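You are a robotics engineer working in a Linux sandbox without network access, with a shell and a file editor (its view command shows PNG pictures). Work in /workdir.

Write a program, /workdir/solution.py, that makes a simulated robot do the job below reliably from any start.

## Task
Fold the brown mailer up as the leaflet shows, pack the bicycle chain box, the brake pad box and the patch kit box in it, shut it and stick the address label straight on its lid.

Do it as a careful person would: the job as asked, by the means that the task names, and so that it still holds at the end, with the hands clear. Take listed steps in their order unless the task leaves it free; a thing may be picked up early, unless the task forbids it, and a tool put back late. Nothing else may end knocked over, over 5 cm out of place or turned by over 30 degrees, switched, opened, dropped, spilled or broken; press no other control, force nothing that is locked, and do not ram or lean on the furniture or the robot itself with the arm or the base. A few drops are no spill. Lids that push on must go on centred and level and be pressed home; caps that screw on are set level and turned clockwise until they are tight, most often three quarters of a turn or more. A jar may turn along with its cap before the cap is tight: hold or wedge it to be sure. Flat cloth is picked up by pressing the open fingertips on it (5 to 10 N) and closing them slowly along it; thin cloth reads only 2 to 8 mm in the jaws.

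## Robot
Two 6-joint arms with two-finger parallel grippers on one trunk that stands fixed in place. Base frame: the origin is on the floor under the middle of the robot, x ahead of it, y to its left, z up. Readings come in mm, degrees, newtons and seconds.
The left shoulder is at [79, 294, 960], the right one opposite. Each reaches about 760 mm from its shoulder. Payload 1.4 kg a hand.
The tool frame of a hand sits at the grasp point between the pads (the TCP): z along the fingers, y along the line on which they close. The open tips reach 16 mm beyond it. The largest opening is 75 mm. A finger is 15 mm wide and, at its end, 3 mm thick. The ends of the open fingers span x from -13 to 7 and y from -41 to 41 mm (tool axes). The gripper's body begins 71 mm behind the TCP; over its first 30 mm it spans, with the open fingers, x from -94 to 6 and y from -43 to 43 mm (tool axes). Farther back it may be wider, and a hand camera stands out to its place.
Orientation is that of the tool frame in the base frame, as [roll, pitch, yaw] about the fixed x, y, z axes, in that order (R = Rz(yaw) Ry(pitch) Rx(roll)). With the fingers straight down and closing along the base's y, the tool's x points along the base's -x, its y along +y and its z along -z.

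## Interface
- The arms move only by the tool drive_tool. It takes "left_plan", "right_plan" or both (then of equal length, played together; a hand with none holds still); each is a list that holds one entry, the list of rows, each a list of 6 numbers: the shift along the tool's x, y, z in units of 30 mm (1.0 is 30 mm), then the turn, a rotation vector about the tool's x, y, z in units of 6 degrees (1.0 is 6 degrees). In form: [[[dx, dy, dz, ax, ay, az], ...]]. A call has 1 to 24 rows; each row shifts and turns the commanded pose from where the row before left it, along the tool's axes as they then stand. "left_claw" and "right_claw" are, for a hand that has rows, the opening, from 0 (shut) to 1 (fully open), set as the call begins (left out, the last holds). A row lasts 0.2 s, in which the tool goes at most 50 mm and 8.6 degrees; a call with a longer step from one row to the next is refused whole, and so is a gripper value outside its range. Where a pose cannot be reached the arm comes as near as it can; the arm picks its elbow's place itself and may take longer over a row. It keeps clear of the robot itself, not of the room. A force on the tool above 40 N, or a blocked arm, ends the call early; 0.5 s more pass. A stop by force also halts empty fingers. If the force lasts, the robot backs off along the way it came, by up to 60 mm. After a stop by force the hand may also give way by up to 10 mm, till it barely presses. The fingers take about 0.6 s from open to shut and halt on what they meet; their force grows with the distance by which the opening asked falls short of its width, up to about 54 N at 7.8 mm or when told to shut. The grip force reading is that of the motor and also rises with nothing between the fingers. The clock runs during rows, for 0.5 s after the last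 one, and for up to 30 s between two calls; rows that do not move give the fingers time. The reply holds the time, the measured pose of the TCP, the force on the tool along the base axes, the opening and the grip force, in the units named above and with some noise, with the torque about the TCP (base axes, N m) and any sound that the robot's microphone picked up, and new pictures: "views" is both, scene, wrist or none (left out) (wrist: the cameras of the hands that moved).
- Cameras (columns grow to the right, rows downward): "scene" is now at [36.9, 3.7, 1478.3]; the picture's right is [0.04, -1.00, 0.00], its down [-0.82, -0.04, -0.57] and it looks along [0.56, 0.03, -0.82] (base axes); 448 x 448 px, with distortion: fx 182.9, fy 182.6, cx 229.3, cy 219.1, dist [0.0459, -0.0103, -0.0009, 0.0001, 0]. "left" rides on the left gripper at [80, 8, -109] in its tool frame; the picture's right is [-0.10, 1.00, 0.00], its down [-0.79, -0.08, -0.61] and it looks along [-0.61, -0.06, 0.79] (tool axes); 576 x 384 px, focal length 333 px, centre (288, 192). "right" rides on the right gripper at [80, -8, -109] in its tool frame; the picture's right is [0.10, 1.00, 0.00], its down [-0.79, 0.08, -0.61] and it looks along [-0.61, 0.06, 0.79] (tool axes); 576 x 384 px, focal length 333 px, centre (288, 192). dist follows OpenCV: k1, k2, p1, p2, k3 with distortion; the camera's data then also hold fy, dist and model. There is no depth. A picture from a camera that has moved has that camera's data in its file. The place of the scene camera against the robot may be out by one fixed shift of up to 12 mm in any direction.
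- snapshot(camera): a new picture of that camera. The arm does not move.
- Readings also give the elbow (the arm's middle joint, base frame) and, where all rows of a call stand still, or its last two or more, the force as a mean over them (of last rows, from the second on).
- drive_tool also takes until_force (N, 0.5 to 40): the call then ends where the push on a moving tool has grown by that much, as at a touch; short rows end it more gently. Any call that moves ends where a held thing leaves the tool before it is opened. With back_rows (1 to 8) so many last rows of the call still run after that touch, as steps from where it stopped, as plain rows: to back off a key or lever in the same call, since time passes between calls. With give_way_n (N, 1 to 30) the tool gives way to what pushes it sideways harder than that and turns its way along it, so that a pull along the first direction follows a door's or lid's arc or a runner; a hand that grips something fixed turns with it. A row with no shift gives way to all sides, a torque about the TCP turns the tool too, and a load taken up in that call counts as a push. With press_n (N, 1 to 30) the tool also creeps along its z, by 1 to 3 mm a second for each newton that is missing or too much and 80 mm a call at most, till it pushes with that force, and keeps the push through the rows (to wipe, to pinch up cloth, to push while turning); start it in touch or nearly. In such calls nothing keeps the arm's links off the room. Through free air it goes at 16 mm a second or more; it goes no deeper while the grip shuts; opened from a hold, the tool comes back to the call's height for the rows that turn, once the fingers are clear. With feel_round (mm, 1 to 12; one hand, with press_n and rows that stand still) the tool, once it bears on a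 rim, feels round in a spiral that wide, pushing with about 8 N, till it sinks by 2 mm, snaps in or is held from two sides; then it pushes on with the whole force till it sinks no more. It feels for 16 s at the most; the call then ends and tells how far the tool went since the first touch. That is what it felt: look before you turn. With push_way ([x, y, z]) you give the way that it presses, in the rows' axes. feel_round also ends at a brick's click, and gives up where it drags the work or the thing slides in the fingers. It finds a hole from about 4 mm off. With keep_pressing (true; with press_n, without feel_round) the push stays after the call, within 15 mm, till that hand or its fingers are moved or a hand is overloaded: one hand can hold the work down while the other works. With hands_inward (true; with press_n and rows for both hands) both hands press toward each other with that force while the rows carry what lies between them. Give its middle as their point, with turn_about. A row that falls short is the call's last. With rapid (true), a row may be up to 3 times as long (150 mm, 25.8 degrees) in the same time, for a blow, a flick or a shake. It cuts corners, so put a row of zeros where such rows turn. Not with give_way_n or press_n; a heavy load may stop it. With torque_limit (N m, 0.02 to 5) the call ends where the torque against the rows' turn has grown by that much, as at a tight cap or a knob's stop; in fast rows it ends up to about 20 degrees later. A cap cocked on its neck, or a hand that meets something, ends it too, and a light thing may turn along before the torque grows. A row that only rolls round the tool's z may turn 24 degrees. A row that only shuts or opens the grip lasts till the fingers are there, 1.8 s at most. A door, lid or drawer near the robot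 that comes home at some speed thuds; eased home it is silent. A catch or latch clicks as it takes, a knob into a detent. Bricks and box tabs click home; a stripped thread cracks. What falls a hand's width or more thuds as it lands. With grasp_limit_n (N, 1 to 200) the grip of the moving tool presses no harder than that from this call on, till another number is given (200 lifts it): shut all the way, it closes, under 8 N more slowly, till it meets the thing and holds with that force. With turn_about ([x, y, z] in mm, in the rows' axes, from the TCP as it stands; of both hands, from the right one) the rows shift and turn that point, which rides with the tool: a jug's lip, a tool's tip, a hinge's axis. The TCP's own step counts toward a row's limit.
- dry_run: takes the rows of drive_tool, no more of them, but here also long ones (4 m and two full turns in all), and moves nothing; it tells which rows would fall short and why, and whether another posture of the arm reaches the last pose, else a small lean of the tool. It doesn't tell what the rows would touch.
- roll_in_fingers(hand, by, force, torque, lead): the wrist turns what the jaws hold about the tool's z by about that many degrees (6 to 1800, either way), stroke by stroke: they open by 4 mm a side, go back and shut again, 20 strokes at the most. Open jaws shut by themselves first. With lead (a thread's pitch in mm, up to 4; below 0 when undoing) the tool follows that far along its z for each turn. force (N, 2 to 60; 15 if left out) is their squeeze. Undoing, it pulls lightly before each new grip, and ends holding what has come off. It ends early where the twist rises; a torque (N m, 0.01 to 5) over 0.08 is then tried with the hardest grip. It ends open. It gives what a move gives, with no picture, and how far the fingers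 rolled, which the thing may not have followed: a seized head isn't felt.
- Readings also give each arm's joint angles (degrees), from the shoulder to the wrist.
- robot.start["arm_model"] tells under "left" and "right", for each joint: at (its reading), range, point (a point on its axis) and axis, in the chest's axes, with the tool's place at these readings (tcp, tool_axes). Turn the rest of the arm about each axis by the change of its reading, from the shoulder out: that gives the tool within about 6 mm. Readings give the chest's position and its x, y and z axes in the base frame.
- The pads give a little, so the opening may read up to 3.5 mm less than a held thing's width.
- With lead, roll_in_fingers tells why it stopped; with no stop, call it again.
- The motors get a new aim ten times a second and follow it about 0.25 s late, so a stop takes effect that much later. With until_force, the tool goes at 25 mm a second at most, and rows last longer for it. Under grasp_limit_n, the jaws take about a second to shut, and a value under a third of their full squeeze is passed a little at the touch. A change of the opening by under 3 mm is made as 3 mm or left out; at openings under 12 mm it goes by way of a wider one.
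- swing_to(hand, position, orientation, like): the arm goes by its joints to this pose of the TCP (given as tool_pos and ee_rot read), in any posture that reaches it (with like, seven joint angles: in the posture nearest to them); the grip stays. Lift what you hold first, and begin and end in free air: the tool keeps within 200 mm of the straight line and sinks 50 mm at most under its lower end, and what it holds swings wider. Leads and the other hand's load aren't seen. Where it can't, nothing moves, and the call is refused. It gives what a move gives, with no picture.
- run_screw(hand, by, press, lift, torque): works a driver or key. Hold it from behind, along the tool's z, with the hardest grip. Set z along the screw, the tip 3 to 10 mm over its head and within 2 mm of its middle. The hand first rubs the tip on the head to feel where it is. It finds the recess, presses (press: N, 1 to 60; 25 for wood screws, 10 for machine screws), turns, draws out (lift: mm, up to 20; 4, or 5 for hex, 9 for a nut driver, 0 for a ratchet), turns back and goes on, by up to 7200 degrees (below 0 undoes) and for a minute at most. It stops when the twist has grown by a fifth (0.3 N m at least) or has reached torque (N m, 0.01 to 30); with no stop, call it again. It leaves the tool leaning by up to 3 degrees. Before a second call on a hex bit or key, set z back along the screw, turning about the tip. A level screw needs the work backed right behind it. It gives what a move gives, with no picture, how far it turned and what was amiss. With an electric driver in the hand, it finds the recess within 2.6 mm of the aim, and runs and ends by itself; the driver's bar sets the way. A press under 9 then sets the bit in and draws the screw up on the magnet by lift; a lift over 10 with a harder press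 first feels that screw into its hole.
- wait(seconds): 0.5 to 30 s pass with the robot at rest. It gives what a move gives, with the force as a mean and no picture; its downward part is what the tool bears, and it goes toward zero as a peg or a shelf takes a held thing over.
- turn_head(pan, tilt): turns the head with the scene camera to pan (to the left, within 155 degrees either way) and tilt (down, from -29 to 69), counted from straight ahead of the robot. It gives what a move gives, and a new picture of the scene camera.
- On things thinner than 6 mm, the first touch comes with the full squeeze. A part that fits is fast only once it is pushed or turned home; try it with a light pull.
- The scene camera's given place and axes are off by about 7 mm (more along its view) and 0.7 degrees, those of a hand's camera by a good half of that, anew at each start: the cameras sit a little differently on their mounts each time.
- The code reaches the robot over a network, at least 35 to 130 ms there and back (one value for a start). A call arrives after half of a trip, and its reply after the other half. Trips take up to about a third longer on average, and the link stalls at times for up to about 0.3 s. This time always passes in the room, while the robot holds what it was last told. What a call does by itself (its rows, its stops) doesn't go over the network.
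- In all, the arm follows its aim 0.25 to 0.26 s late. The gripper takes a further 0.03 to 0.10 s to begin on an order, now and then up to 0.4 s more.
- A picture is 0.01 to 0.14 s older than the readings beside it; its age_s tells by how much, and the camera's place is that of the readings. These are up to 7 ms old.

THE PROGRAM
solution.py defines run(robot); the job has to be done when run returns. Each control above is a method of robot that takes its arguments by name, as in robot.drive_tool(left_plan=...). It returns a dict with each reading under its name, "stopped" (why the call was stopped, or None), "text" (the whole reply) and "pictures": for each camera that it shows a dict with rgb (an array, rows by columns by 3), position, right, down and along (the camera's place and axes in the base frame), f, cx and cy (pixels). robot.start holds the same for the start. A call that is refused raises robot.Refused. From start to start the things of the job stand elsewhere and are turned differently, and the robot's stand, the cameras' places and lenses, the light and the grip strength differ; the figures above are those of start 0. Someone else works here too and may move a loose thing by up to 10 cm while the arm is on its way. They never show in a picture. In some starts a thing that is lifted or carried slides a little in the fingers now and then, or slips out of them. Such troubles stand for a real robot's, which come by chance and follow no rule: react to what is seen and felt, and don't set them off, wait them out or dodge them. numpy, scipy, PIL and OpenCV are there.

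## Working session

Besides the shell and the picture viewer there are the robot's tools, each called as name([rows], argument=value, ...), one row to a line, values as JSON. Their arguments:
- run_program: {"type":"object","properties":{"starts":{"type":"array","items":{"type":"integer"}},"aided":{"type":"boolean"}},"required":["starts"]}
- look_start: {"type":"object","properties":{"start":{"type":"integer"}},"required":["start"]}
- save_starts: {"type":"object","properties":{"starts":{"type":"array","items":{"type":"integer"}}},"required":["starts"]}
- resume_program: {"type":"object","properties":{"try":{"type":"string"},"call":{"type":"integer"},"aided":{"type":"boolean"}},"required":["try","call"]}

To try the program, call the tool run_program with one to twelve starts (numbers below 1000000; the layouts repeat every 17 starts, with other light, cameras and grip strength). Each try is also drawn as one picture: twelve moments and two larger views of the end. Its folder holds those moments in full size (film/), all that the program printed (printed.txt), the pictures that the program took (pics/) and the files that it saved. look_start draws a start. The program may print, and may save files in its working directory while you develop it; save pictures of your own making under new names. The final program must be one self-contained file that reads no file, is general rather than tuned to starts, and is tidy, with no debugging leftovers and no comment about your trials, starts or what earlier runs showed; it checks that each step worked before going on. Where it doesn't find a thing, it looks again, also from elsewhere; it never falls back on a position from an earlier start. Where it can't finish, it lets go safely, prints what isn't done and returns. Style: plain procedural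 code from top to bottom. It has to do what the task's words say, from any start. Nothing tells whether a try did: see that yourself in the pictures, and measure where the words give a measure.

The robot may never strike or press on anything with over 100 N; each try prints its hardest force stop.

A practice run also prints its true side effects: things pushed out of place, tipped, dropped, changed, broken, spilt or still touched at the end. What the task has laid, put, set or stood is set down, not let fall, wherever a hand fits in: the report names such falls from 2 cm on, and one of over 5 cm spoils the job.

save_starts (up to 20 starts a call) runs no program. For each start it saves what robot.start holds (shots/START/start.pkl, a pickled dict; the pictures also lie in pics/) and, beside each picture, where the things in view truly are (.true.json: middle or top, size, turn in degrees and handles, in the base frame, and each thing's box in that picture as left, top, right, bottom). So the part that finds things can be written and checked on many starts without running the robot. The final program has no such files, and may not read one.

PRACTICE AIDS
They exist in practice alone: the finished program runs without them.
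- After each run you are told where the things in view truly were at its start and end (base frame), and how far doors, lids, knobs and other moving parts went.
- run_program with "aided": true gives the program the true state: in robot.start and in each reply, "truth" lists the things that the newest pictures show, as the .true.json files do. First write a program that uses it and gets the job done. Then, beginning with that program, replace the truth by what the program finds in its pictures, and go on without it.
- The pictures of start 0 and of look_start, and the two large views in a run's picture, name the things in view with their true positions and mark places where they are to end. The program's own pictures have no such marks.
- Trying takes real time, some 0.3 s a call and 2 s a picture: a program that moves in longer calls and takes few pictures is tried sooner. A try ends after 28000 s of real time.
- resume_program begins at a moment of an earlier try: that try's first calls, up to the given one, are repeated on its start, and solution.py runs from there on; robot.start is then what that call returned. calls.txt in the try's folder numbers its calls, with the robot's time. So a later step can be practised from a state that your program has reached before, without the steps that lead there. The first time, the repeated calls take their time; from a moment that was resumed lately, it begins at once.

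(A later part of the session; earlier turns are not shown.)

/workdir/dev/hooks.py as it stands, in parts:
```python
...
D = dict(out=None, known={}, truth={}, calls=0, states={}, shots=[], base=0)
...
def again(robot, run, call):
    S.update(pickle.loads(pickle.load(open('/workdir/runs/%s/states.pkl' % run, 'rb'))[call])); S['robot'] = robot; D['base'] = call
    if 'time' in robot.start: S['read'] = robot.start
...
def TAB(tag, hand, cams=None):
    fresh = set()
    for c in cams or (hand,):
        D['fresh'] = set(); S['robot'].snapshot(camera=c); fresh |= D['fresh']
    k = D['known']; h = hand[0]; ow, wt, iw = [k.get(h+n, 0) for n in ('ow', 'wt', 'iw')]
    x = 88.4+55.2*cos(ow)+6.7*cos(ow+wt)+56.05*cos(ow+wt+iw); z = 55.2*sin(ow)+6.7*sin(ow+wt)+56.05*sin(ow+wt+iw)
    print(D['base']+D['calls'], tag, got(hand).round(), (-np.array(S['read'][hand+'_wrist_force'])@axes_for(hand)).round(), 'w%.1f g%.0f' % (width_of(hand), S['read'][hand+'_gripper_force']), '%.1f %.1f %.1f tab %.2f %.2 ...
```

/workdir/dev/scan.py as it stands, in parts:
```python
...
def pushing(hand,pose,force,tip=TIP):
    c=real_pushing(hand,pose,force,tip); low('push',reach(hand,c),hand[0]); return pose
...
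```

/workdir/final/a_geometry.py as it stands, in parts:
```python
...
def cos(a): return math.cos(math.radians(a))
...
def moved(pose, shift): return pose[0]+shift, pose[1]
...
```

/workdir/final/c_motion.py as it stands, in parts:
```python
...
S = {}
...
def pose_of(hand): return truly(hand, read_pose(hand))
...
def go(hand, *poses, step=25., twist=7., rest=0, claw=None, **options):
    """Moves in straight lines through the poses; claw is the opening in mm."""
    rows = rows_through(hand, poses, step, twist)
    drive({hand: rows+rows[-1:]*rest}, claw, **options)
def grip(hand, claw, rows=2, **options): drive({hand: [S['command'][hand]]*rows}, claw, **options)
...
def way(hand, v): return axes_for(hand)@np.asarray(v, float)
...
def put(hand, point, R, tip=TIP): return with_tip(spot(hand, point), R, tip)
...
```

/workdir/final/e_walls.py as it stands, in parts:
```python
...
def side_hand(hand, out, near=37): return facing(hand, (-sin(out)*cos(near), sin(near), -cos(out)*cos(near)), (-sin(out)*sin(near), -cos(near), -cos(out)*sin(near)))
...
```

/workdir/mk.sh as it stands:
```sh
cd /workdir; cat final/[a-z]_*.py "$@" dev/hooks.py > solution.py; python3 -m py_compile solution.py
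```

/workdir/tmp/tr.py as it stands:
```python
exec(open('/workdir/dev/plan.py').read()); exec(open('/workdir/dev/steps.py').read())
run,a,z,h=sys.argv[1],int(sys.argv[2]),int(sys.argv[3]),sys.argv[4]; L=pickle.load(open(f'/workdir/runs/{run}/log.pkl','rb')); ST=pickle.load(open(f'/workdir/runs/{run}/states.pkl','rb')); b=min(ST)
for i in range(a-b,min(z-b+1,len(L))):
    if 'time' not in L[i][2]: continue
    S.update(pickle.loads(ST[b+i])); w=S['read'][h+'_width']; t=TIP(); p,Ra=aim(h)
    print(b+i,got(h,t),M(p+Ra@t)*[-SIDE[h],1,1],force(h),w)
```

```bash
cd /workdir; cat final/g_boxes.py final/h_lid.py final/i_label.py
```

```text
#: The three boxes. Each has a place in the mailer, the hand's lean there, and the leans along the box with which it may be taken for that
STOWAGE = {'bicycle chain box': ((0, 12, 18), (90, 12, 15), (12, 6, 18)), 'brake pad box': ((-27, 4, 32), (0, 0, 40), (40, 44)), 'patch kit box': ((27, 4, 32), (0, 0, 40), (40, 44))}
ANY_LEAN = (0, 10, 20, 30, 40)
def footprint(name, place): return block(place, BOXES[name][1])[1]+rectangle(BOXES[name][1], 5)[0]@rot_z(place[2]).T
def grasp_for(hand, name, place, leans, blocks):
    """The roomiest pose with the jaws across a box, and its lean; None if there is none."""
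    width = BOXES[name][1][1]+24; best = (3, None)
    for lean in leans:
        for yaw in (place[2], place[2]+180):
            pose = with_tip(np.array([place[0], place[1], TABLE+9]), rot_z(yaw)@rot_y(-lean)@DOWN); room = min(reach(hand, pose), reach(hand, moved(pose, 50*Z)), 10)
            if room > best[0]: room = min(room, distance_to(blocks, *beads(hand, moved(pose, 6*Z), width))-3)-lean/100
            if room > best[0]: best = (room, (pose, lean))
    return best[1]
def holds(hand, name): return abs(width_of(hand)-BOXES[name][1][1]+1.5) < 4
def pick(hand, name, pose):
    length, width, height = BOXES[name][1]
    travel(hand, moved(pose, 45*Z), width+24); view = view_of(shoot(hand)); seen, share = fit_block(view, S['things'][name], BOXES[name][1], TABLE, box_contrast(view, BOXES[name][0]), True); LOG('look at', name, seen, share)
    require(share > .62, 'the '+name+' is not where it was seen')
    pose = moved(pose, (seen-S['things'][name])*[1, 1, 0]); keep_thing(name, seen); go(hand, moved(pose, 25*Z)); settle(hand, moved(pose, 25*Z))
    go(hand, moved(pose, sag(hand)), step=10, rest=1); grip(hand, 0, 6, grasp_limit_n=14); LOG('picked', name, width_of(hand), pose_of(hand)[0]-pose[0])
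    require(holds(hand, name), 'the '+name+' is not between the fingers')
    outline = footprint(name, S['things'].pop(name)); S['load'][hand] = (np.vstack([outline-Z*height/2, outline+Z*height/2])-pose[0])@pose[1]; S['carried'][hand] = name
    go(hand, moved(pose, 35*Z), step=12)
def open_hand(hand, claw):
    relax(hand); grip(hand, claw, 3); S['load'][hand] = np.zeros((0, 3)); S['carried'].pop(hand, None)
def set_down(hand, name, place, pose):
    travel(hand, moved(pose, 35*Z)); require(holds(hand, name), 'the '+name+' slipped out')
    go(hand, moved(pose, 18*Z)); settle(hand, moved(pose, 18*Z)); go(hand, moved(pose, sag(hand)*[1, 1, .5]-2*Z), step=8, rest=1)
    open_hand(hand, BOXES[name][1][1]+24); keep_thing(name, place); go(hand, moved(pose, 50*Z))
def put_away(hand):
    """Sets the box in the hand down on a free part of the table."""
    name = S['carried'][hand]; lean = math.degrees(math.acos(-pose_of(hand)[1][2, 2])); S['things'][name] = np.array([420, 300*SIDE[hand], 0.])
    goal = free_place(hand, name, lean, [spot(hand, 0*Z)]); S['things'].pop(name)
    if goal: set_down(hand, name, *goal)
def pull(hand, name):
    """Draws a box that is too far to grasp toward the shoulder with a fingertip on its top."""
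    place = S['things'][name]; toward = unit([80-place[0], 300*SIDE[hand]-place[1], 0]); top = np.array([*place[:2], TABLE+BOXES[name][1][2]])
    options = [with_tip(top, rot_z(atan(-toward[1], -toward[0]))@rot_y(-lean)@DOWN, TIP_EDGE) for lean in (28, 36, 44, 52)]; pose = max(options, key=lambda pose: min(6, reach(hand, moved(pose, 30*Z))))
    room = dispenser_blocks()+box_blocks(name)+mailer_blocks(); ways = [length*rot_z(aside)@toward for length in (90, 60, 35) for aside in (0, 25, -25, 50, -50)]
    shift = max(ways, key=lambda shift: min(12, distance_to(room, footprint(name, place+shift)-Z*8))); end = moved(pose, shift)
    travel(hand, moved(pose, 30*Z), 0); go(hand, moved(pose, 12*Z)); settle(hand, moved(pose, 12*Z))
    go(hand, pose, pushing(hand, pose, -6*Z), *[pushing(hand, moved(pose, shift*share), 3.5*unit(shift)-6*Z) for share in (.1, 1)], pushing(hand, end, -6*Z), end, moved(end, 50*Z), step=8)
    keep_thing(name, place+shift)
def free_place(hand, name, lean, keep_out):
    """A free place to set a box down with this lean: if possible one from which it can be taken for packing."""
    front, right, left = S['table']; blocks = surroundings(name); now = S['things'][name]
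    places = [np.array([x, y*SIDE[hand], yaw]) for x in np.arange(front+50, 680, 20) for y in np.arange(100, 520, 20) for yaw in (0, 30, -30, 60, -60, 90) if right+55 < y*SIDE[hand] < left-55]
    places.sort(key=lambda place: norm((place-now)[:2])+.5*abs(place[2]))
    def free(place):
        outline = footprint(name, place)
        return outline[:, 0].min() > front+8 and distance_to([block(place, BOXES[name][1])], keep_out) > 20 and distance_to(blocks[1:], outline-8*Z) > 22
    for leans in (STOWAGE[name][2], (lean,)):
        for place in filter(free, places):
            grasp = grasp_for(hand, name, place, (lean,), blocks)
            if grasp and grasp_for(hand, name, place, leans, fixed_blocks()+box_blocks(name)+S['open mailer']): return place, grasp[0]
    return None
def shift_box(hand, name, keep_out):
    """Moves a box to a better place, or at least nearer."""
    for leans in (ANY_LEAN[:2], ANY_LEAN[2:3], ANY_LEAN[3:]):
        grasp = grasp_for(hand, name, S['things'][name], leans, surroundings(name)); goal = grasp and free_place(hand, name, grasp[1], keep_out)
        if goal:
            LOG('shift', name, S['things'][name], grasp[1], goal[0]); pick(hand, name, grasp[0]); set_down(hand, name, *goal)
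            return
    LOG('pull', name, S['things'][name]); pull(hand, name)
def work_area():
    """Points on the parts of the table that the mailer and the fingertips pass over from now on."""
    stages = S['stages']; flat = blank(); lying = EDGE_POINT[abs(EDGE_POINT[:, 1]) < 110]
    places = [S['place'], stages['flat'], stages['stood'], stages['over'], stages['work']] if flat else [S['place'], stages['work']]
    fingers = grid(np.arange(-300, 301, 20.), np.arange(-90, 51, 20.), 0).reshape(-1, 3); patches = [(stages['work'], fingers)]+[(stages['flat'], grid([-180, -160, -140], [80, 100, 120], 0).reshape(-1, 3))]*flat
    for a, b in zip(places, places[1:]):
        change = np.array([*(b-a)[:2], wrap(b[2]-a[2])])
        patches += [(a+change*share, (EDGE_POINT if b is stages['flat'] else lying)[::3]) for share in np.linspace(0, 1, 2+int(abs(change[2])/10+norm(change[:2])/40))]
    return np.vstack([[*place[:2], TABLE+9]+points@rot_z(place[2]).T for place, points in patches])
def in_the_way(): return [name for name in BOXES if name in S['things'] and distance_to([block(S['things'][name], BOXES[name][1])], work_area()) < 2]
def clear_away(name):
    hand = nearer_hand(S['things'][name]); look_at(hand, name)
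    if name in in_the_way(): shift_box(hand, name, work_area())
    park(hand)
def overhang(hand, name):
    """Looks into the mailer. Returns how far a box juts over its walls, as a shift in the room; None if it is not there."""
    channel, size = BOXES[name]; top = CARD+size[2]+20*(STOWAGE[name][0][2] > 25); points = grid(np.arange(-130, 131, 2.), np.arange(-90, 91, 2.), top)
    travel(hand, viewpoint(hand, spot('right', STOWAGE[name][0]), 10, 0, 0, 300), 0); view = view_of(shoot(hand))
    coloured = sample(tint(view, channel)*view['open'], project(view, spot('right', 0*Z)+points@axes_for('right').T)) > .6
    points = points[cv2.erode(coloured.astype(np.uint8), np.ones((2, 2))) > 0]
    if (abs(points[:, :2]) < [80, 48]).all(1).sum() < 40: return None
    low, high = np.percentile(points, (1, 99), axis=0); LOG('extent', name, len(points), low[:2], high[:2]); inside = np.array([82, 51, 99])
    return way('right', (high-inside).clip(0)+(low+inside).clip(None, 0))
def stow(hand, name):
    """Lowers a box into the mailer. Where it comes to lean on a wall, it is taken again and moved off that wall."""
    point, lean, _ = STOWAGE[name]; R = leaning(hand, *lean); back = 10 if point[2] < 25 else 6; width = BOXES[name][1][1]
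    def above(forward, z): return put(hand, (-SIDE[hand]*point[0], point[1]+forward, z), R)
    def leave(): LOG('@down', hand); open_hand(hand, width+7); go(hand, backed(aim_of(hand), 25), above(-back-10, 100), step=12)
    travel(hand, above(-45, 105)); go(hand, above(-back, 82)); settle(hand, above(-back, 82)); offset = sag(hand)
    require(holds(hand, name), 'the '+name+' slipped out'); sight(hand)
    go(hand, moved(above(-back/2, (point[2]+82)/2), offset*[1, 1, .5]), moved(above(0, point[2]), offset*[1, 1, .3]), step=8, rest=1); leave()
    for _ in range(3):
        jut = overhang(hand, name)
        if jut is None or norm(jut) < 1: return jut is not None
        travel(hand, above(-back-10, 100), width+12); go(hand, above(-back, 82)); settle(hand, above(-back, 82)); pose = above(0, point[2]+9)
        go(hand, pose, step=8, rest=1); grip(hand, 0, 6, grasp_limit_n=10); go(hand, moved(pose, -jut-9*unit(jut)), step=5, rest=2); leave()
    return True
def pack(name):
    bring_to(S['stages']['work'], 25, 7)
    if name not in S['things']:
        if overhang('left', name) is not None: return S['packed'].append(name)
        find_things([name])
    hand = nearer_hand(S['things'][name]); place = look_at(hand, name); grasp = grasp_for(hand, name, place, STOWAGE[name][2], surroundings(name))
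    if grasp is None:
        shift_box(hand, name, [spot(hand, 0*Z)]); park(hand)
        return
    pick(hand, name, grasp[0])
    if stow(hand, name): S['packed'].append(name)
    park(hand); look()
#: The lid: its wings, its tuck flap, and shutting it. Leans are counted from upright toward the front
WING_LEANS = [(0, 0, 55, 9), (60, 0, 55, 7), (100, -20, 52, 15), (135, -32, 45, 32), (165, -40, 32, 48)]
SHUTTING = ((38, 64, 9, 38), (43, 80, 13, 37), (48, 95, 18, 36), (53, 107, 24, 34), (57, 114, 28, 33), (62, 113, 30, 31), (67, 108, 30, 27))
def leant(a): return np.array([0, -sin(a), cos(a)])
def lid_lean(): return S['angles']['back']+S['angles']['lid']-90
def lid_crease(): return CREASES['back']+54.8*rising('back', S['angles']['back'])
def fold_wing(hand):
    def behind(a):
        lean = lid_lean(); inward = leant(lean+90); outside = sin(a)*X-cos(a)*inward; R = lean_from(WING_LEANS, hand, a)
        return put(hand, lid_crease()+77*X+43.7*leant(lean)+36*(cos(a)*X+sin(a)*inward)+(4*cos(a)-.8)*inward+1.5*outside, R, nose(hand, R, -outside))
    bring_to(S['stages']['work'], 25, 7); hold_wall(OTHER[hand]); first = min(S['angles'][hand+' wing']-30, 30)
    travel(hand, backed(behind(first), 50), 0); sight(hand); go(hand, behind(first), step=12); settle(hand, behind(first))
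    for a in np.arange(160, first+20, -15)[::-1]:
        track(hand, behind(a), step=6, limit=10); arrive(hand, behind(a), 4, 2, limit=10)
    arrive(hand, behind(160), 2); LOG('@wing', hand); pause(2)
    ease(hand, *[behind(a) for a in (135, 110, 85)], step=10); go(hand, behind(65), backed(behind(65), 55))
    expect({hand+' wing': 92}); park(hand); leave_wall(OTHER[hand]); look()
def bend_tuck():
    """Pinches the tuck flap near its crease and bends it forward."""
    hand = 'right'; most = 86; rest = S['angles']['tuck']
    def pinching(a):
        along = leant(lid_lean()+a)
        return put(hand, lid_crease()+28*X+95*leant(lid_lean())+9*along, facing(hand, -along-X, X))
    bring_to(S['stages']['work'], 14, 5); hold_wall('left'); travel(hand, backed(pinching(rest), 70), 50); sight(hand); settle(hand, backed(pinching(rest), 70))
    go(hand, pinching(rest), step=12); settle(hand, pinching(rest)); grip(hand, 0, 5, grasp_limit_n=25)
    track(hand, *[pinching(a) for a in np.linspace(rest, most, 8)[1:]], twist=6, limit=6); arrive(hand, pinching(most), 2, 2, limit=6); LOG('@tuck', hand); pause(2)
    ease(hand, pinching(most-15), pinching(.56*most), twist=6, rest=1); relax(hand); grip(hand, 30, 3); withdraw(hand, 65)
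    expect({'tuck': 48}); park(hand); leave_wall('left'); look()
def hold_top(hand):
    """Presses on the top of a side wall, clear of the closing lid."""
    R = side_hand(hand, 24, 20); tip = finger(hand, R, 2.6, X)+6*X
    def above(z): return put(hand, (85, -8, z), R, tip)
    travel(hand, above(80), 0); sight(hand); go(hand, above(64), rest=1); settle(hand, above(63))
    go(hand, pushing(hand, moved(above(58), sag(hand)*[1, 1, 0]), -3*Z, tip), step=3, rest=2)
    go(hand, pushing(hand, pose_of(hand), -18*Z, tip), step=6, rest=2); S['held'][hand] = moved(above(60), way(hand, 2*X)); LOG('@on top', hand, tip)
def behind_lid(hand, lean, below, slant, width):
    """The rear fingertip on the lid, this far below the tuck's crease. Returns the pose and the opening."""
    R = facing(hand, -cos(38)*leant(slant)-sin(38)*X, X); point = lid_crease()+12*X+(95-below)*leant(lean)+3.2*leant(lean-90)
    return put(hand, point, R, finger(hand, R, width, leant(slant-90))+5*X), width
def astride(hand, lean, tuck, below, along):
    """The same with the front fingertip on the tuck flap, which it bends to the angle tuck."""
    span = along*leant(lean+tuck)+3.2*leant(lean+tuck-90)+below*leant(lean)-3.2*leant(lean-90)
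    return behind_lid(hand, lean, below, atan(-span[2], -span[1]), norm(span)-3.4)
def shut_lid():
    """Lowers the lid with one finger while the other steers the tuck flap in behind the front wall."""
    bring_to(S['stages']['work'], 25, 7); hand = 'right'; first = lid_lean()-8; hold_top('left'); pose, width = behind_lid(hand, first, 12, -10, 75)
    travel(hand, moved(pose, way(hand, (35, 0, 42))), 75); sight(hand); pose, width = behind_lid(hand, first, 12, -10, 75); go(hand, pose, step=12); settle(hand, pose)
    stages = [behind_lid(hand, lean, 11-lean/10, -12-lean/5, 75) for lean in (2, 12, 22, 32) if lean > first]+[behind_lid(hand, 34, 8, -18, 46)]
    stages += [astride(hand, *stage) for stage in SHUTTING]+[behind_lid(hand, lean, below, 16, 71) for lean, below in ((72, 28), (80, 24), (88, 22))]
    for goal, opening in stages:
        count = int(abs(opening-width)/9)+1
        for share in np.arange(1, count+1)/count: track(hand, between(pose, goal, share), claw=width+(opening-width)*share, step=7, limit=9)
        arrive(hand, goal, 2.5, 2, limit=9); pose, width = goal, opening; LOG('@shut', hand)
    go(hand, pushing(hand, behind_lid(hand, 90, 22, 16, 71)[0], -7*Z), step=5, rest=4); go(hand, pose, moved(pose, 10*Z), step=4, rest=2); go(hand, moved(pose, 70*Z), step=8)
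    expect({'lid': 90, 'tuck': 90}); park(hand); release('left'); park('left'); look()
#: The label. Its near edge lies between the jaws, and it may hang down from them
LID_TOP = 55.5
def at_label(place, height, pitch, ahead=0.):
    """The jaws above and below the near edge of a label that lies at this place, the fingers pitched down."""
    flat = rot_z(place[2]); fingers = flat@[0, cos(pitch), -sin(pitch)]; R = np.array([flat[:, 0], cross(fingers, flat[:, 0]), fingers]).T
    return with_tip(np.array([place[0], place[1], height])+(ahead-17)*flat[:, 1], R)
def label_goal(): return np.array([*spot('right', (20, 1.5, 0))[:2], S['place'][2]])
def take_label():
    """Pinches the label where it juts from its dispenser and rocks it until it comes off. Returns the fingers' pitch."""
    hand = 'right'; place = look_at(hand, 'label'); blocks = room_blocks()+mailer_blocks()
    def room(pitch): return min(min(reach(hand, pose), distance_to(blocks, *beads(hand, pose, 34))/2) for pose in (at_label(place, LABEL_HEIGHT, pitch, ahead) for ahead in (0, -35)))
    pitch = max((28, 34, 40, 46, 52), key=lambda pitch: min(room(pitch), 6)); ready = at_label(place, LABEL_HEIGHT, pitch, -35); pose = at_label(place, LABEL_HEIGHT, pitch); LOG('pitch', pitch, room(pitch))
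    travel(hand, moved(ready, 25*Z), 36); go(hand, ready); settle(hand, ready); LOG('@ready', hand); go(hand, moved(pose, sag(hand)), step=10, rest=1); settle(hand, pose)
    grip(hand, 0, 6, grasp_limit_n=20); LOG('@pinched', hand); tip = tip_of(hand); R = pose_of(hand)[1]; axis = unit(cross(Z, R[:, 0]))
    for a in (10, -10, 14, -14, 18, -18, 22, -22):
        rolled = turn(axis*a)@R; go(hand, pushing(hand, with_tip(tip, rolled), 3*Z), step=5, twist=4, rest=2, claw=0, grasp_limit_n=200)
        short = turn_of(rolled@pose_of(hand)[1].T)@axis*np.sign(a); LOG('@rock', hand, a, short, tip_of(hand)-tip)
        if short < 2: break
    go(hand, with_tip(tip+25*Z, R), with_tip(tip+60*Z, R), step=10); LOG('@taken', hand)
    return pitch
def see_label(pivot, hangs):
    """Measures the label over the lid with the left camera, trying these angles by which it may hang down from the pivot.

    Returns the share of its outline found, the place that it would have if it were level, and the angle."""
    sight('left'); view = view_of(shoot('left')); fits = []
    def contrast(inner, outer): return ((sample(view['shade'], inner)-sample(view['shade'], outer))/.5+(sample(view['brown'], outer)-sample(view['brown'], inner))/.2).clip(-1, 1)
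    for hang in hangs:
        T = turn(way('right', X)*hang); level = dict(view, R=T@view['R'], eye=pivot+T@(view['eye']-pivot))
        place, share = fit_block(level, label_goal(), LABEL_SIZE, pivot[2], contrast); place[2] = S['place'][2]+wrap(place[2]-S['place'][2], 180); fits.append((share, *place, hang))
    fits = np.array(fits); weights = np.exp((fits[:, 0]-fits[:, 0].max())/.02); mean = weights@fits/weights.sum(); LOG('label', fits[:, 0].max(), mean[1:4]-label_goal(), mean[4])
    return fits[:, 0].max(), mean[1:4], mean[4]
def square_label(pitch):
    """Holds the label over its place on the lid and turns it until it is straight. Returns the angle by which it hangs."""
    hand = 'right'; pose = at_label(label_goal(), TABLE+LID_TOP+38, pitch); travel(hand, moved(pose, 20*Z))
    for _ in range(4):
        go(hand, moved(pose, sag(hand)), step=10, rest=1); settle(hand, pose); share, seen, hang = see_label(tip_of(hand), np.arange(-20, 46, 5)); goal = label_goal()
        require(share > .45, 'the label is not between the fingers')
        if abs(goal[2]-seen[2]) < 1 and norm((goal-seen)[:2]) < 3: break
        p, R = pose_of(hand); T = rot_z(goal[2]-seen[2]); pose = (goal*[1, 1, 0]+T@(p-seen*[1, 1, 0]), T@R)
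    return hang
def lay_label(hang):
    """Lowers the label, far edge first. The left hand presses it on while the right one slips out from under it."""
    hand = 'right'; aim = aim_of(hand); onward = way(hand, Y); floor = TABLE+LID_TOP-tip_of(hand)[2]-.4*sag(hand)[2]
    go(hand, *[moved(aim, 47*(1-cos(a))*onward+(floor+47*sin(a))*Z) for a in np.linspace(max(hang, 7), 7, 4)], step=4, rest=1); LOG('@laid', hand)
    press('left', np.array([-12, 15, LID_TOP]), leaning('left', 60, 35, 0), 12); relax(hand); grip(hand, 8, 3); pose = moved(pose_of(hand), 2*Z)
    track(hand, *[moved(pose, -back*onward) for back in (8, 16, 24, 30)], step=4, rest=1, limit=6); LOG('@slipped', hand)
    go(hand, moved(aim_of(hand), 50*Z)); park(hand); release('left', 30)
def smooth_label(place):
    """Strokes the label down from its middle outward while the left hand holds the lid."""
    hand = 'right'; R = leaning(hand, 0, 30, 0); middle = np.array([place[0], place[1], TABLE+LID_TOP])
    def on_label(x, y, z=0.): return with_tip(middle+rot_z(place[2])@[x+3, y, z], R)
    press('left', np.array([55, 0, LID_TOP]), leaning('left', 0, 35, 0), 14); travel(hand, on_label(0, 0, 30), 0); go(hand, on_label(0, 0, 12)); settle(hand, on_label(0, 0, 12))
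    for lines in ((0, -12, -24), (12, 24)):
        corners = [np.array([0, lines[0], 0])]+[np.array([x*(-1)**i, y, 0]) for i, y in enumerate(lines) for x in (-39, 39)]; path = [on_label(*corners[0]), pushing(hand, on_label(*corners[0]), -5*Z)]
        for a, b in zip(corners, corners[1:]): path += [pushing(hand, on_label(*point), rot_z(place[2])@(2*unit(b-a))-5*Z) for point in (a, b)]
        go(hand, *path, path[-1], on_label(*corners[-1]), on_label(*corners[-1]+14*Z), step=7); LOG('@smoothed', hand); go(hand, on_label(0, 12, 14))
    park(hand); release('left', 30)
def watch_lid(): travel('left', viewpoint('left', spot('right', (20, 0, 80)), 75, 15, 0, 260), 0)
def label_on_lid():
    """The place of the label on the lid, or None."""
    watch_lid(); share, place, _ = see_label(spot('right', LID_TOP*Z), [0])
    return place if share > .5 else None
def stick_label():
    place = label_on_lid()
    if place is None:
        park('left'); pitch = take_label(); park('right'); watch_lid(); lay_label(square_label(min(pitch, 36))); place = label_on_lid()
    require(place is not None, 'the label is not on the lid')
    smooth_label(place); place = label_on_lid(); park('left')
    require(place is not None, 'the label did not stay on the lid')
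    S['labelled'] = True; S['askew'] = abs(place[2]-S['place'][2])
```

```bash
cd /workdir; cat runs/091_start211/out.txt; cat runs/090_start211/out.txt; cat runs/089_start211/out.txt; cat o.sh seg.sh dev/tr.py dev/off.py
```

```text
415 holder 10 [86.  7. 24.] [-1.  1. -4.] w8.5 g42 90.3 68.8 111.2 tab 82.15 1.54 fw=91.4 bw=85.1  
417 open [85.  6. 23.] [-0.  1. -1.] w12.7 g1 89.6 70.4 105.2 tab 77.80 1.64 fw=91.6  
422 there [84. 28. 22.] [ 0.  4. -4.] w13.0 g3 89.6 70.5 105.6 tab 78.28 1.59 fw=91.5 bw=83.9  
423 !! w 1 (right hand): the held thing left the tool; the commanded pose is now the measured one
426 push 3 claw None {} root [ 84. -39.  66.] [83. 28. 18.] [-2.  3. -5.] w13.0 g3 89.7 70.5 105.8 tab 78.48 1.56 fw=91.5 bw=83.3  
428 push 7 claw None {} root [ 84. -39.  64.] [83. 28. 16.] [-1.  1. -6.] w13.0 g3 89.7 70.6 106.0 tab 78.76 1.52 fw=91.5 bw=83.3  
430 push 2 claw None {} root [ 83. -38.  65.] [83. 29. 17.] [-1.  2. -5.] w13.2 g4 89.7 70.6 106.0 tab 78.76 1.52 fw=91.5 bw=83.3  
432 push 2 claw 0 {'grasp_limit_n': 9} root [ 84. -38.  65.] [83. 29. 17.] [-4.  3. -6.] w9.7 g28 90.2 68.3 111.7 tab 82.17 1.61 fw=91.5 bw=83.3  
434 push 8 claw None {} root [ 84. -38.  64.] [83. 29. 16.] [ -0.  -0. -12.] w9.5 g27 90.2 67.7 112.2 tab 82.10 1.67 fw=91.5 bw=83.3  
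436 push 12 claw None {} root [ 85. -39.  63.] [84. 28. 15.] [ -2.   3. -15.] w9.5 g27 90.2 67.7 112.3 tab 82.20 1.67 fw=91.5 bw=83.3  
438 push 16 claw None {} root [ 85. -39.  62.] [84. 27. 14.] [ -2.   3. -18.] w9.5 g27 90.2 67.6 112.4 tab 82.20 1.68 fw=91.5 bw=83.3  
440 push 20 claw None {} root [ 86. -40.  61.] [85. 26. 13.] [ -2.   2. -21.] w9.4 g26 90.2 67.4 112.5 tab 82.11 1.70 fw=91.4 bw=83.3  
442 push 24 claw None {} root [ 88. -42.  59.] [87. 24. 10.] [ -1.   2. -26.] w9.4 g26 90.3 67.4 112.5 tab 82.11 1.69 fw=91.4 bw=83.3  
444 push 28 claw None {} root [ 89. -43.  55.] [89. 23.  6.] [ -3.   3. -29.] w9.4 g26 90.3 67.5 112.5 tab 82.20 1.68 fw=91.4 bw=83.3  
END calls 32 sim 745.1 real 80 cpu 2
414 push 6 claw None {} [87.  6. 22.] [ 1. -1. -9.] w8.5 g43 90.2 68.8 111.2 tab 82.15 1.55 fw=91.4 bw=85.1  
416 push 6 claw 7.5 {} [87.  6. 22.] [ 1. -1. -9.] w8.5 g42 90.2 68.8 111.2 tab 82.15 1.55 fw=91.4 bw=85.1  
418 push 9 claw None {} [87.  6. 22.] [ -1.   0. -11.] w8.5 g42 90.1 68.8 111.3 tab 82.25 1.56 fw=91.4 bw=85.0  
420 push 9 claw 11 {} [87. -3. 12.] [ 1. -0. -7.] w11.1 g3 89.8 70.1 107.5 tab 79.76 1.51 fw=91.6 bw=85.1  
422 push 9 claw 7.5 {} [88. -3. 12.] [-0.  0. -8.] w8.7 g26 90.0 69.5 110.6 tab 82.22 1.50 fw=91.6 bw=85.1  
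423 !! at 40 N (the readings are from after the stop); the commanded pose is now the measured one
CRASH [('push', 1251), ('go', 364), ('drive', 344), ('carry_on', 351), ('require', 311)] RuntimeError('the arm was stopped: stopped in row 2 (left hand): the force on the tool passed its limit at 40 N (the readings are from after the stop); the commanded pose is now the measured one')
END calls 11 sim 725.5 real 35 cpu 0
415 start [86.  7. 24.] [-0.  1. -2.] w8.5 g43 90.3 68.8 111.2 tab 82.15 1.54 fw=91.4 bw=85.1  
417 push 0 sq 9 dy 0 dx 0 [86.  7. 24.] [ 2. -1. -1.] w8.5 g42 90.2 68.7 111.4 tab 82.25 1.56 fw=91.4 bw=85.1  
419 push 9 sq 9 dy 0 dx 0 [87.  5. 22.] [ -1.   2. -10.] w8.5 g43 90.1 68.6 111.4 tab 82.16 1.58 fw=91.4 bw=85.1  
421 push 14 sq 9 dy 0 dx 0 [88.  4. 20.] [  0.  -0. -16.] w8.5 g42 90.1 68.6 111.4 tab 82.16 1.58 fw=91.4 bw=85.0  
423 push 18 sq 9 dy 0 dx 0 [89.  3. 19.] [  0.  -0. -19.] w8.5 g43 90.1 68.7 111.3 tab 82.15 1.57 fw=91.4 bw=85.0  
426 all [89.  3. 19.] [  0.  -0. -19.] w8.5 g43 90.1 68.7 111.3 tab 82.15 1.57 fw=91.4 bw=85.0  
428 push 6 sq 5 dy 0 dx 0 [87.  6. 22.] [-1.  1. -9.] w8.5 g42 90.1 68.7 111.3 tab 82.15 1.57 fw=91.4 bw=85.0  
430 push 9 sq 5 dy 0 dx 0 [87.  5. 22.] [ -1.   1. -11.] w8.5 g42 90.1 69.0 111.1 tab 82.24 1.54 fw=91.4 bw=85.0  
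432 push 4 sq 3 dy 0 dx 0 [87.  6. 23.] [-1. -0. -7.] w8.5 g42 90.1 68.9 111.1 tab 82.15 1.55 fw=91.4 bw=85.0  
434 push 6 sq 3 dy 0 dx 0 [87.  6. 23.] [-1.  0. -8.] w8.5 g43 90.1 68.9 111.2 tab 82.24 1.55 fw=91.4 bw=85.0  
436 push 4 sq 2 dy 0 dx 0 [87.  7. 23.] [-1.  2. -6.] w8.5 g43 90.1 68.9 111.2 tab 82.24 1.55 fw=91.4 bw=85.0  
438 push 14 sq 9 dy 0 dx 0 [88.  4. 21.] [  0.   0. -15.] w8.5 g43 90.1 68.8 111.2 tab 82.15 1.56 fw=91.4 bw=85.0  
440 push 14 sq 9 dy 5 dx 0 [89.  5. 20.] [ -2.   3. -16.] w8.5 g42 90.1 68.9 111.1 tab 82.15 1.55 fw=91.4 bw=85.0  
442 push 14 sq 9 dy -5 dx 0 [87.  3. 20.] [  1.  -3. -15.] w8.5 g42 90.0 68.8 111.3 tab 82.25 1.57 fw=91.4 bw=85.0  
444 push 14 sq 9 dy 0 dx 5 [91.  5. 20.] [  4.   2. -16.] w8.5 g43 90.0 69.1 110.9 tab 82.14 1.54 fw=91.4 bw=85.0  
446 push 14 sq 9 dy 0 dx -5 [84.  3. 21.] [ -5.   1. -15.] w8.5 g43 90.4 68.8 111.2 tab 82.14 1.53 fw=91.4 bw=85.0  
448 push 24 sq 16 dy 0 dx 0 [91.  1. 16.] [ -0.   0. -24.] w8.5 g42 90.3 69.1 111.0 tab 82.23 1.51 fw=91.4 bw=85.0  
449 !! ped in row 8 (right hand): the arm was blocked; the commanded pose is now the measured one
CRASH [('push', 1252), ('go', 364), ('drive', 344), ('carry_on', 351), ('require', 311)] RuntimeError('the arm was stopped: stopped in row 8 (right hand): the arm was blocked; the commanded pose is now the measured one')
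END calls 37 sim 755.6 real 160 cpu 3
# sh o.sh [grep -v]: out.txt of the newest run(s)
n=$(ls runs | tail -1 | cut -c1-3); for d in runs/${n}_*; do echo "== $d"; grep -Ev "${1:-@@catch|route|sight [a-z]* (0\.[6-9]|1)}" $d/out.txt | sed -E 's/\. / /g; s/\.\]/]/g; s/ +/ /g; s/\[ /[/g; s/ ?\(the readings.*//; s/; the commanded.*//' | cut -c1-${W:-180}; done
# sh seg.sh RUN first last [grep -v]
echo "== $1"; awk -v a=$2 -v b=$3 '$1+0>=a && $1+0<=b' /workdir/runs/$1/out.txt | grep -Ev "${4:-@@catch|sight|route|TROUBLE}" | sed -E 's/\. / /g; s/\.\]/]/g; s/ +/ /g; s/\[ /[/g; s/ ?\(the readings.*//; s/; the commanded.*//' | cut -c1-${W:-170}
"""python3 dev/tr.py RUN first last"""
exec(open('/workdir/dev/off.py').read())
load(sys.argv[1])
for c in range(int(sys.argv[2]),int(sys.argv[3])+1):
    if c not in D['St']: continue
    state(c); r=S['read']; t=''
    for h in HANDS:
        if norm(pose_of(h)[0]-PARK[h][0])>30:
            p=aim_of(h); t+=' %s %s aim %s F%s w%.0f'%(h[0].upper(),got(h).round().astype(int),((p[0]+p[1]@TIP-spot(h,0*Z))@axes_for(h)).round().astype(int),(-np.array(r[h+'_wrist_force'])@axes_for(h)).round().astype(int),r[h+'_width'])
    print(c,' '.join(t.split()),'gap %d'%gap_between(other_arm('left'),other_arm('right')), 't%.0f'%r['time'])
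import glob,sys
for f in sorted(glob.glob('/workdir/final/[a-z]_*.py'))+['/workdir/dev/hooks.py']: exec(compile(open(f).read(),f,'exec'))
D['out']=sys.stdout
def load(run):
    d=glob.glob('/workdir/runs/%s'%run)[0]; D['St']=pickle.load(open(d+'/states.pkl','rb')); D['Sh']=pickle.load(open(d+'/shots.pkl','rb')); return D['Sh']
def state(call): S.update(pickle.loads(D['St'][call]))
def shot(s,keep=False):
    st=pickle.loads(D['St'][s['call']-1])
    if not keep: S.update(st)
    old=S['read']; S['read']=st['read']; r=dict(s['pic'],rgb=cv2.imdecode(s['pic']['rgb'],1),camera=s['camera'],arms={h:(read_pose(h),width_of(h)) for h in HANDS}); S['read']=old; return r
def draw(view,place=None,ang=None,mask=True):
    im=view['rgb'][...,::-1].copy()
    if mask: im[view['free']==0]=im[view['free']==0]//4*3+np.uint8([50,0,0])
    if place is not None:
        _,_,px,n,ends=visible_edges(view,panel_poses(place,ang))
        for p,e in zip(px,ends): cv2.circle(im,tuple(np.rint(p*16).astype(int)),14,(0,255,0) if e else (0,0,255),-1,cv2.LINE_AA,4)
    return im[::-1,::-1] if 'dist' not in view else cv2.resize(im[110:302,80:368],None,fx=2,fy=2)
def sheet(ims,cols=3,scale=.7):
    ims=list(ims); ims+=[0*ims[0]]*(-len(ims)%cols); cv2.imwrite('/workdir/tmp/a.png',cv2.resize(np.vstack([np.hstack(ims[i:i+cols]) for i in range(0,len(ims),cols)]),None,fx=scale,fy=scale,interpolation=cv2.INTER_AREA))
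```

```bash
cd /workdir; for r in runs/08[5-8]_*; do n=$(grep -c "click" $r/out.txt); if [ "$n" -gt 0 ]; then echo "== $r"; grep -E "click|@@push|@squeezed|@@closed|@rolled|@seated|@drawn|@leaving|@creased" $r/out.txt | sed -E 's/\. / /g; s/\.\]/]/g; s/ +/ /g; s/\[ /[/g' | cut -c1-130 | head -42; fi; done
```

```text
== runs/085_start0
369 @squeezed r [82 6 23] [-1 -1 -2] w8 
370 @@push r [80 3 21] [-1 1 -9] w9 8 
371 @@push r [81 2 19] [-1 1 -11] w9 12 
372 @@push r [82 1 17] [1 -1 -13] w9 16 
373 !! heard: click
373 @@push r [81 -4 5] [2 -4 -13] w9 20 
406 @seated r [86 -8 53] [0 -1 -22] w0 rwt=95 riw=84 B[2 -1 1] t0
556 @creased l [143 -1 7] [-3 1 -14] w18 low=0 lwt=88 liw=12 B[0 -2 0] t0
587 @rolled l [66 28 65] [1 -0 -10] w40 lbe=89 low=71 B[0 -3 0] t0
593 @rolled l [57 35 57] [-1 3 -18] w25 lbe=87 lwt=82 liw=30 B[0 -3 0] t0
596 @squeezed l [53 40 56] [1 -1 -7] w0 lwt=74 liw=40 B[0 -3 0] t0
597 @@push l [49 30 44] [1 -1 -6] w0 8 
609 @seated l [122 -61 12] [0 -0 -0] w0 lfe=77 low=19 lwt=42 liw=21 B[0 -3 0] t0
== runs/086_start1
340 @creased r [143 1 7] [-4 3 -9] w18 riw=11 rwt=88 row=0 B[2 1 0] t0
371 @rolled r [70 4 50] [-2 4 -2] w40 riw=36 rwt=71 rbe=98 B[1 0 -1] t0
381 @drawn l [82 1 49] [-3 0 -17] w46 riw=27 rwt=75 lfe=92 rbe=90 lbe=93 B[2 3 -1] t0
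386 @rolled r [75 6 23] [1 0 -4] w24 riw=59 rwt=99 fw=91 B[2 3 -1] t0
391 @squeezed r [81 6 19] [2 -0 -2] w8 riw=111 rwt=69 lfe=77 lbe=120 B[5 4 -1] t0
392 @@push r [80 4 16] [0 -0 -11] w9 9 
393 @@push r [81 2 14] [-0 0 -13] w9 14 
394 @@push r [82 0 8] [2 -2 -14] w9 18 
395 !! heard: click
399 @squeezed r [82 3 12] [1 -1 -1] w8 riw=99 rwt=81 B[5 4 -1] t0
410 @seated r [83 -5 57] [-1 2 -17] w0 riw=97 rwt=82 B[5 4 -1] t0
479 @creased l [138 3 6] [-3 4 -13] w18 B[3 -3 0] t0
522 @creased l [138 3 6] [-2 2 -11] w18 B[2 -3 -1] t0
565 @creased l [143 2 7] [-4 3 -12] w18 liw=14 lwt=83 low=0 B[1 -1 1] t0
595 @rolled l [69 5 49] [-1 -0 -2] w40 liw=20 lwt=85 B[0 0 0] t0
601 @rolled l [78 4 24] [-0 2 -8] w24 liw=59 lwt=99 B[0 0 0] t0
634 @rolled l [72 2 47] [-2 0 -0] w40 low=87 lbe=89 B[2 -2 0] t0
640 @rolled l [77 5 21] [-2 -1 -1] w23 liw=83 lwt=79 low=90 B[2 -2 0] t0
645 @squeezed l [84 6 20] [-0 2 -3] w8 liw=112 lwt=69 B[2 -3 1] t0
646 @@push l [83 4 18] [-1 -0 -11] w9 9 
647 !! heard: click
647 @@push l [84 2 15] [-1 -1 -14] w9 14 
658 @seated l [82 -4 57] [-3 2 -20] w0 liw=85 lwt=94 B[2 -3 1] t0
== runs/086_start5
304 @creased r [145 -1 7] [-4 3 -11] w18 riw=18 rwt=79 row=0 B[2 2 0] t0
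335 @rolled r [69 7 52] [-3 -0 -3] w40 riw=30 rwt=71 row=90 rbe=95 B[1 0 0] t0
346 @drawn l [77 0 48] [-1 -0 -16] w46 lfe=104 riw=24 lbe=109 rwt=75 rbe=90 B[1 1 0] t0
351 @rolled r [77 2 18] [-2 3 -4] w25 lfe=108 fw=91 riw=66 lbe=113 rwt=94 B[1 1 0] t0
356 @squeezed r [84 3 18] [-0 0 -2] w8 lfe=148 riw=111 lbe=137 rwt=69 B[0 2 2] t0
357 @@push r [83 -0 15] [0 0 -9] w9 9 
358 !! heard: click
358 @@push r [84 -3 7] [0 -1 -11] w9 14 
371 @seated r [84 -6 57] [0 2 -18] w0 fw=89 riw=95 rwt=84 B[-1 2 1] t0
419 @creased l [143 3 7] [-4 3 -13] w18 lwt=90 low=0 liw=8 B[1 -1 0] t0
448 @rolled l [69 6 49] [-2 1 -0] w40 lwt=90 liw=13 lbe=90 B[0 0 0] t0
454 @rolled l [77 4 23] [-1 0 -7] w24 lwt=99 liw=59 B[0 0 0] t0
478 @seated l [82 -2 58] [-1 3 -19] w0 B[1 0 0] t0
== runs/088_start204
337 @creased r [143 1 7] [-4 3 -12] w16 rwt=92 riw=10 row=0 B[2 1 0] t0
368 @rolled r [70 3 49] [-4 2 -4] w41 rfe=94 rwt=72 riw=35 rbe=98 B[0 1 0] t0
380 @drawn l [85 -0 48] [-2 -1 -16] w46 lfe=91 rfe=89 lbe=89 rwt=80 riw=26 rbe=89 B[2 -1 0] t0
385 @rolled r [77 7 23] [-2 1 -4] w25 rwt=99 riw=58 B[2 -1 0] t0
386 @@closed r [77 7 23] [-3 2 -7] w23 
387 @@closed r [83 9 24] [-3 3 -7] w18 
389 @squeezed r [84 10 25] [-1 1 -3] w9 lfe=96 lbe=96 rwt=69 riw=111 B[3 0 1] t0
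390 @@push r [85 9 22] [-1 2 -11] w9 9 
391 @@push r [85 7 19] [1 1 -14] w9 14 
392 !! heard: click
392 @@push r [85 5 14] [1 -0 -15] w9 18 
396 @leaving r [86 11 18] [-1 0 0] w22 lfe=98 lbe=98 rwt=81 riw=98 B[3 0 1] t0
406 @seated r [82 -3 57] [-1 2 -17] w0 rwt=95 riw=85 B[3 0 1] t0
449 @creased l [145 1 7] [-3 3 -12] w18 liw=13 lwt=84 low=0 B[2 -3 0] t0
478 @rolled l [69 3 46] [-2 -0 -0] w41 liw=16 lwt=92 B[0 -1 0] t0
484 @rolled l [76 9 24] [-1 -1 -4] w25 liw=57 lwt=99 B[0 -1 0] t0
485 @@closed l [76 9 24] [-1 2 -6] w23 
487 @@closed l [77 12 25] [-2 1 -0] w12 
489 @squeezed l [80 12 25] [1 -1 -3] w9 liw=110 lwt=70 B[2 -6 0] t1
490 @@push l [80 11 23] [-0 -0 -9] w9 9 
491 @@push l [81 9 21] [1 -1 -12] w9 14 
492 !! heard: click
492 @@push l [82 6 18] [1 -1 -15] w9 18 
496 @leaving l [81 11 24] [-0 -0 0] w22 liw=98 lwt=81 B[0 -4 -1] t0
505 @seated l [84 -3 58] [-0 1 -17] w0 liw=96 lwt=84 B[0 -4 -1] t0
== runs/088_start219
338 @creased r [145 1 7] [-4 2 -10] w18 rwt=83 row=0 B[2 1 0] t0
367 @rolled r [69 5 50] [-3 1 -2] w41 rfe=96 riw=32 rwt=72 rbe=99 B[0 0 0] t0
380 @drawn l [88 -1 48] [-2 -2 -18] w45 lfe=87 rfe=90 riw=25 rwt=77 lbe=85 rbe=90 B[0 -1 0] t0
385 @rolled r [78 8 24] [-0 1 -10] w24 riw=58 rwt=99 B[0 -1 0] t0
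386 @@closed r [77 7 24] [-2 2 -7] w23 
387 @@closed r [81 9 25] [-3 3 -5] w20 
389 @squeezed r [86 9 25] [-1 2 -4] w8 lfe=89 riw=111 rwt=70 lbe=88 B[0 -1 0] t0
390 @@push r [87 8 24] [-0 1 -11] w9 9 
391 @@push r [88 7 22] [1 -1 -14] w9 14 
392 !! heard: click
392 @@push r [88 5 21] [-0 -1 -18] w9 18 
396 @leaving r [85 11 24] [-2 1 0] w22 riw=99 rwt=80 B[0 -1 0] t0
406 @seated r [85 -2 58] [1 0 -16] w0 riw=84 rwt=95 B[0 -1 0] t0
448 @creased l [145 0 7] [-3 3 -13] w18 lwt=83 low=0 B[1 -2 0] t0
479 @rolled l [69 5 48] [-1 2 -4] w40 liw=16 lwt=88 B[0 -2 0] t0
485 @rolled l [77 6 24] [-1 0 -4] w24 liw=58 lwt=99 B[0 -2 0] t0
486 @@closed l [78 6 24] [-1 2 -7] w23 
488 @@closed l [79 9 25] [-1 -1 -2] w14 
490 @squeezed l [80 10 25] [-0 -0 -3] w8 liw=110 lwt=70 B[5 -6 1] t1
491 @@push l [81 8 23] [1 0 -10] w9 9 
492 @@push l [81 6 21] [1 0 -13] w9 14 
493 !! heard: click
493 @@push l [81 5 20] [-1 -0 -17] w9 18 
497 @leaving l [82 10 24] [-1 -1 1] w22 liw=98 lwt=81 B[4 -5 1] t0
507 @seated l [83 -4 58] [-1 -1 -16] w0 B[4 -5 1] t0
```

```bash
cd /workdir; cat > dev/x1.py <<'EOF'
def main(robot):
    again(robot,'088_start211',412); hand='right'; D['clicks']=c=S['clicks']; holder='left'
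    go(holder, pushing(holder,S['held'][holder],-10*Z),step=8,rest=1); TAB('holder 10',hand,('left','right'))
    grip(hand,13,3); TAB('open',hand)
    def at(z,out): return put(hand,(85.3,3,z),side_hand(hand,out,40))
    go(hand,at(24,0),step=6,rest=1); TAB('there',hand)
    for i,out in enumerate(np.arange(-1.5,-20,-1.5)):
        go(hand, moved(at(24-i*.8,out),way(hand,X)*i*.4), step=3,twist=1.5, rest=2); TAB('tilt %.1f is %.1f'%(out,-math.degrees(math.asin(pose_of(hand)[1][:,2]@way(hand,X)))/cos(40)),hand)
        if S['clicks']>c: raise KeyError('click')
EOF
sh mk.sh dev/x1.py
```

```text
(no output)
```

resume_program(try="088_start211", call=412, aided=true)

```text
start 211: the program ran to its end; ended at 739 s after 33 calls; force stops 0; side effects: spares mailer left front ear is still touched; spares mailer right side is still touched; spares mailer right inner is still touched; picture: runs/092_start211/film.png
truly, at the start (base frame, mm): brown mailer middle [444.0, -48.0, 751.0], turned -53.0 degrees; bicycle chain box middle [360.0, 280.0, 760.0], turned -56.0 degrees; brown mailer inside top [447.0, -46.0, 753.0], turned -53.0 degrees; brake pad box middle [469.0, 208.0, 759.0], turned -97.0 degrees; patch kit box middle [326.0, -269.0, 760.0], turned -115.0 degrees; address label middle [441.0, -313.0, 826.0], turned -92.0 degrees; brown mailer left inner wall middle [338.0, 93.0, 751.0], turned to -0.0 degrees (shut 90.0, open 0.0); brown mailer left wall top middle [356.0, 69.0, 751.0], turned to -0.0 degrees (shut 90.0, open 0.0); brown mailer left outer wall middle [375.0, 45.0, 751.0], turned to -0.0 degrees (shut 90.0, open 0.0); brown mailer left front ear middle [320.0, -8.0, 751.0], turned to -0.0 degrees (shut 90.0, open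 0.0); brown mailer right front ear middle [447.0, -178.0, 751.0], turned to -0.0 degrees (shut 90.0, open 0.0); brown mailer front wall middle [383.0, -94.0, 751.0], turned to 0.0 degrees (shut 90.0, open 0.0); brown mailer left back ear middle [441.0, 82.0, 751.0], turned to 0.0 degrees (shut 90.0, open 0.0); label feeder middle [494.0, -315.0, 787.0], turned -92.0 degrees; brown mailer right outer wall middle [513.0, -141.0, 751.0], turned to -0.0 degrees (shut 90.0, open 0.0); brown mailer left lid wing middle [508.0, 120.0, 751.0], turned to 0.0 degrees (shut 90.0, open 0.0)
truly, at the end (base frame, mm): brown mailer middle [410.0, 79.0, 754.0], turned -90.0 degrees; bicycle chain box middle [534.0, 298.0, 760.0], turned 1.0 degrees; brown mailer inside top [414.0, 79.0, 756.0], turned -90.0 degrees; brown mailer right inner wall middle [410.0, -1.0, 787.0], turned to 107.1 degrees (shut 90.0, open 0.0); brown mailer right outer wall middle [411.0, -8.0, 785.0], turned to 90.5 degrees (shut 90.0, open 0.0); brown mailer right front ear middle [383.0, -5.0, 782.0], turned to 89.9 degrees (shut 90.0, open 0.0); brown mailer right wall top middle [411.0, -3.0, 813.0], turned to 73.1 degrees (shut 90.0, open 0.0); brown mailer left front ear middle [382.0, 163.0, 777.0], turned to 93.4 degrees (shut 90.0, open 0.0); brown mailer left back ear middle [440.0, 169.0, 779.0], turned to 78.4 degrees (shut 90.0, open 0.0); brown mailer left outer wall middle [409.0, 195.0, 751.0], turned to 1.8 degrees (shut 90.0, open 0.0); brown mailer left lid wing middle [468.0, 180.0, 853.0], turned to -0.7 degrees (shut 90.0, open 0.0); brown mailer left wall top middle [409.0, 226.0, 752.0], turned to 0.3 degrees (shut 90.0, open 0.0); brown mailer right lid wing middle [469.0, -14.0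, 860.0], turned to 0.1 degrees (shut 90.0, open 0.0); brown mailer front wall middle [361.0, 80.0, 781.0], turned to 91.4 degrees (shut 90.0, open 0.0); brown mailer back wall middle [461.0, 80.0, 782.0], turned to 84.8 degrees (shut 90.0, open 0.0); brown mailer left inner wall middle [408.0, 256.0, 752.0], turned to -0.0 degrees (shut 90.0, open 0.0)
truly, parts that move: brown mailer left inner wall turns from 90 (shut) to 0 (open) degrees: -0 at the start, -0 to -0 on the way, -0 at the end; brown mailer left wall top turns from 90 (shut) to 0 (open) degrees: -0 at the start, -0 to 0.3 on the way, 0.3 at the end; brown mailer left outer wall turns from 90 (shut) to 0 (open) degrees: -0 at the start, -0 to 1.8 on the way, 1.8 at the end; brown mailer left front ear turns from 90 (shut) to 0 (open) degrees: -0 at the start, -0 to 102.3 on the way, 93.4 at the end; brown mailer right front ear turns from 90 (shut) to 0 (open) degrees: -0 at the start, -0 to 90 on the way, 89.9 at the end; brown mailer front wall turns from 90 (shut) to 0 (open) degrees: 0 at the start, 0 to 91.6 on the way, 91.4 at the end; brown mailer left back ear turns from 90 (shut) to 0 (open) degrees: 0 at the start, 0 to 80.2 on the way, 78.4 at the end; brown mailer right outer wall turns from 90 (shut) to 0 (open) degrees: -0 at the start, -0 to 90.5 on the way, 90.5 at the end
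```

```bash
cd /workdir; sh o.sh
```

```text
== runs/092_start211
415 holder 10 [86 7 24] [-1 2 -4] w8.5 g42 90.3 68.8 111.2 tab 82.15 1.54 fw=91.4 bw=85.1 
417 open [85 7 23] [-1 1 -1] w12.7 g0 89.6 70.4 105.1 tab 77.70 1.65 fw=91.5 
419 there [85 6 23] [1 -0 1] w12.7 g0 89.6 70.7 104.9 tab 77.79 1.60 fw=91.5 
421 tilt -1.5 is -0.9 [84 5 24] [0 -0 2] w12.7 g1 89.6 70.7 104.9 tab 77.79 1.60 fw=91.6 
423 tilt -3.0 is -2.2 [84 4 25] [-1 -0 0] w12.9 g2 89.6 70.7 104.9 tab 77.79 1.60 fw=91.6 
425 tilt -4.5 is -3.4 [84 4 25] [-1 -0 -1] w13.2 g3 89.6 70.5 105.5 tab 78.19 1.59 fw=91.6 
427 tilt -6.0 is -5.0 [86 4 24] [-2 1 -0] w12.7 g2 89.8 70.4 107.6 tab 80.14 1.46 fw=91.6 bw=84.9 
429 tilt -7.5 is -6.5 [86 4 24] [-2 1 -0] w13.0 g2 89.9 70.2 108.7 tab 81.02 1.44 fw=91.6 bw=84.9 
431 tilt -9.0 is -8.3 [87 4 23] [-1 0 -0] w13.2 g4 90.0 70.4 109.7 tab 82.19 1.40 fw=91.6 bw=84.9 
433 tilt -10.5 is -9.4 [87 5 24] [-3 -0 -2] w13.6 g7 90.0 70.3 109.7 tab 82.09 1.41 fw=91.6 bw=84.8 
435 tilt -12.0 is -11.1 [87 6 25] [-2 1 -3] w14.1 g10 90.1 70.3 109.8 tab 82.19 1.40 fw=91.6 bw=84.8 
437 tilt -13.5 is -12.1 [87 6 24] [-4 1 -3] w14.6 g12 90.5 71.5 108.6 tab 82.13 1.22 fw=91.4 bw=84.8 
439 tilt -15.0 is -13.3 [87 7 26] [-4 1 -4] w14.8 g18 90.5 72.4 107.8 tab 82.20 1.12 fw=91.4 bw=84.8 
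441 tilt -16.5 is -14.3 [86 7 28] [-4 1 -5] w15.0 g19 90.5 72.9 107.3 tab 82.18 1.07 fw=91.4 bw=84.8 
443 tilt -18.0 is -14.5 [86 8 28] [-5 3 -5] w15.1 g20 90.5 73.1 107.1 tab 82.18 1.04 fw=91.4 bw=84.8 
445 tilt -19.5 is -14.5 [86 8 28] [-5 2 -4] w15.1 g20 90.5 73.1 107.1 tab 82.18 1.04 fw=91.4 bw=84.8 
END calls 33 sim 738.8 real 72 cpu 2
```

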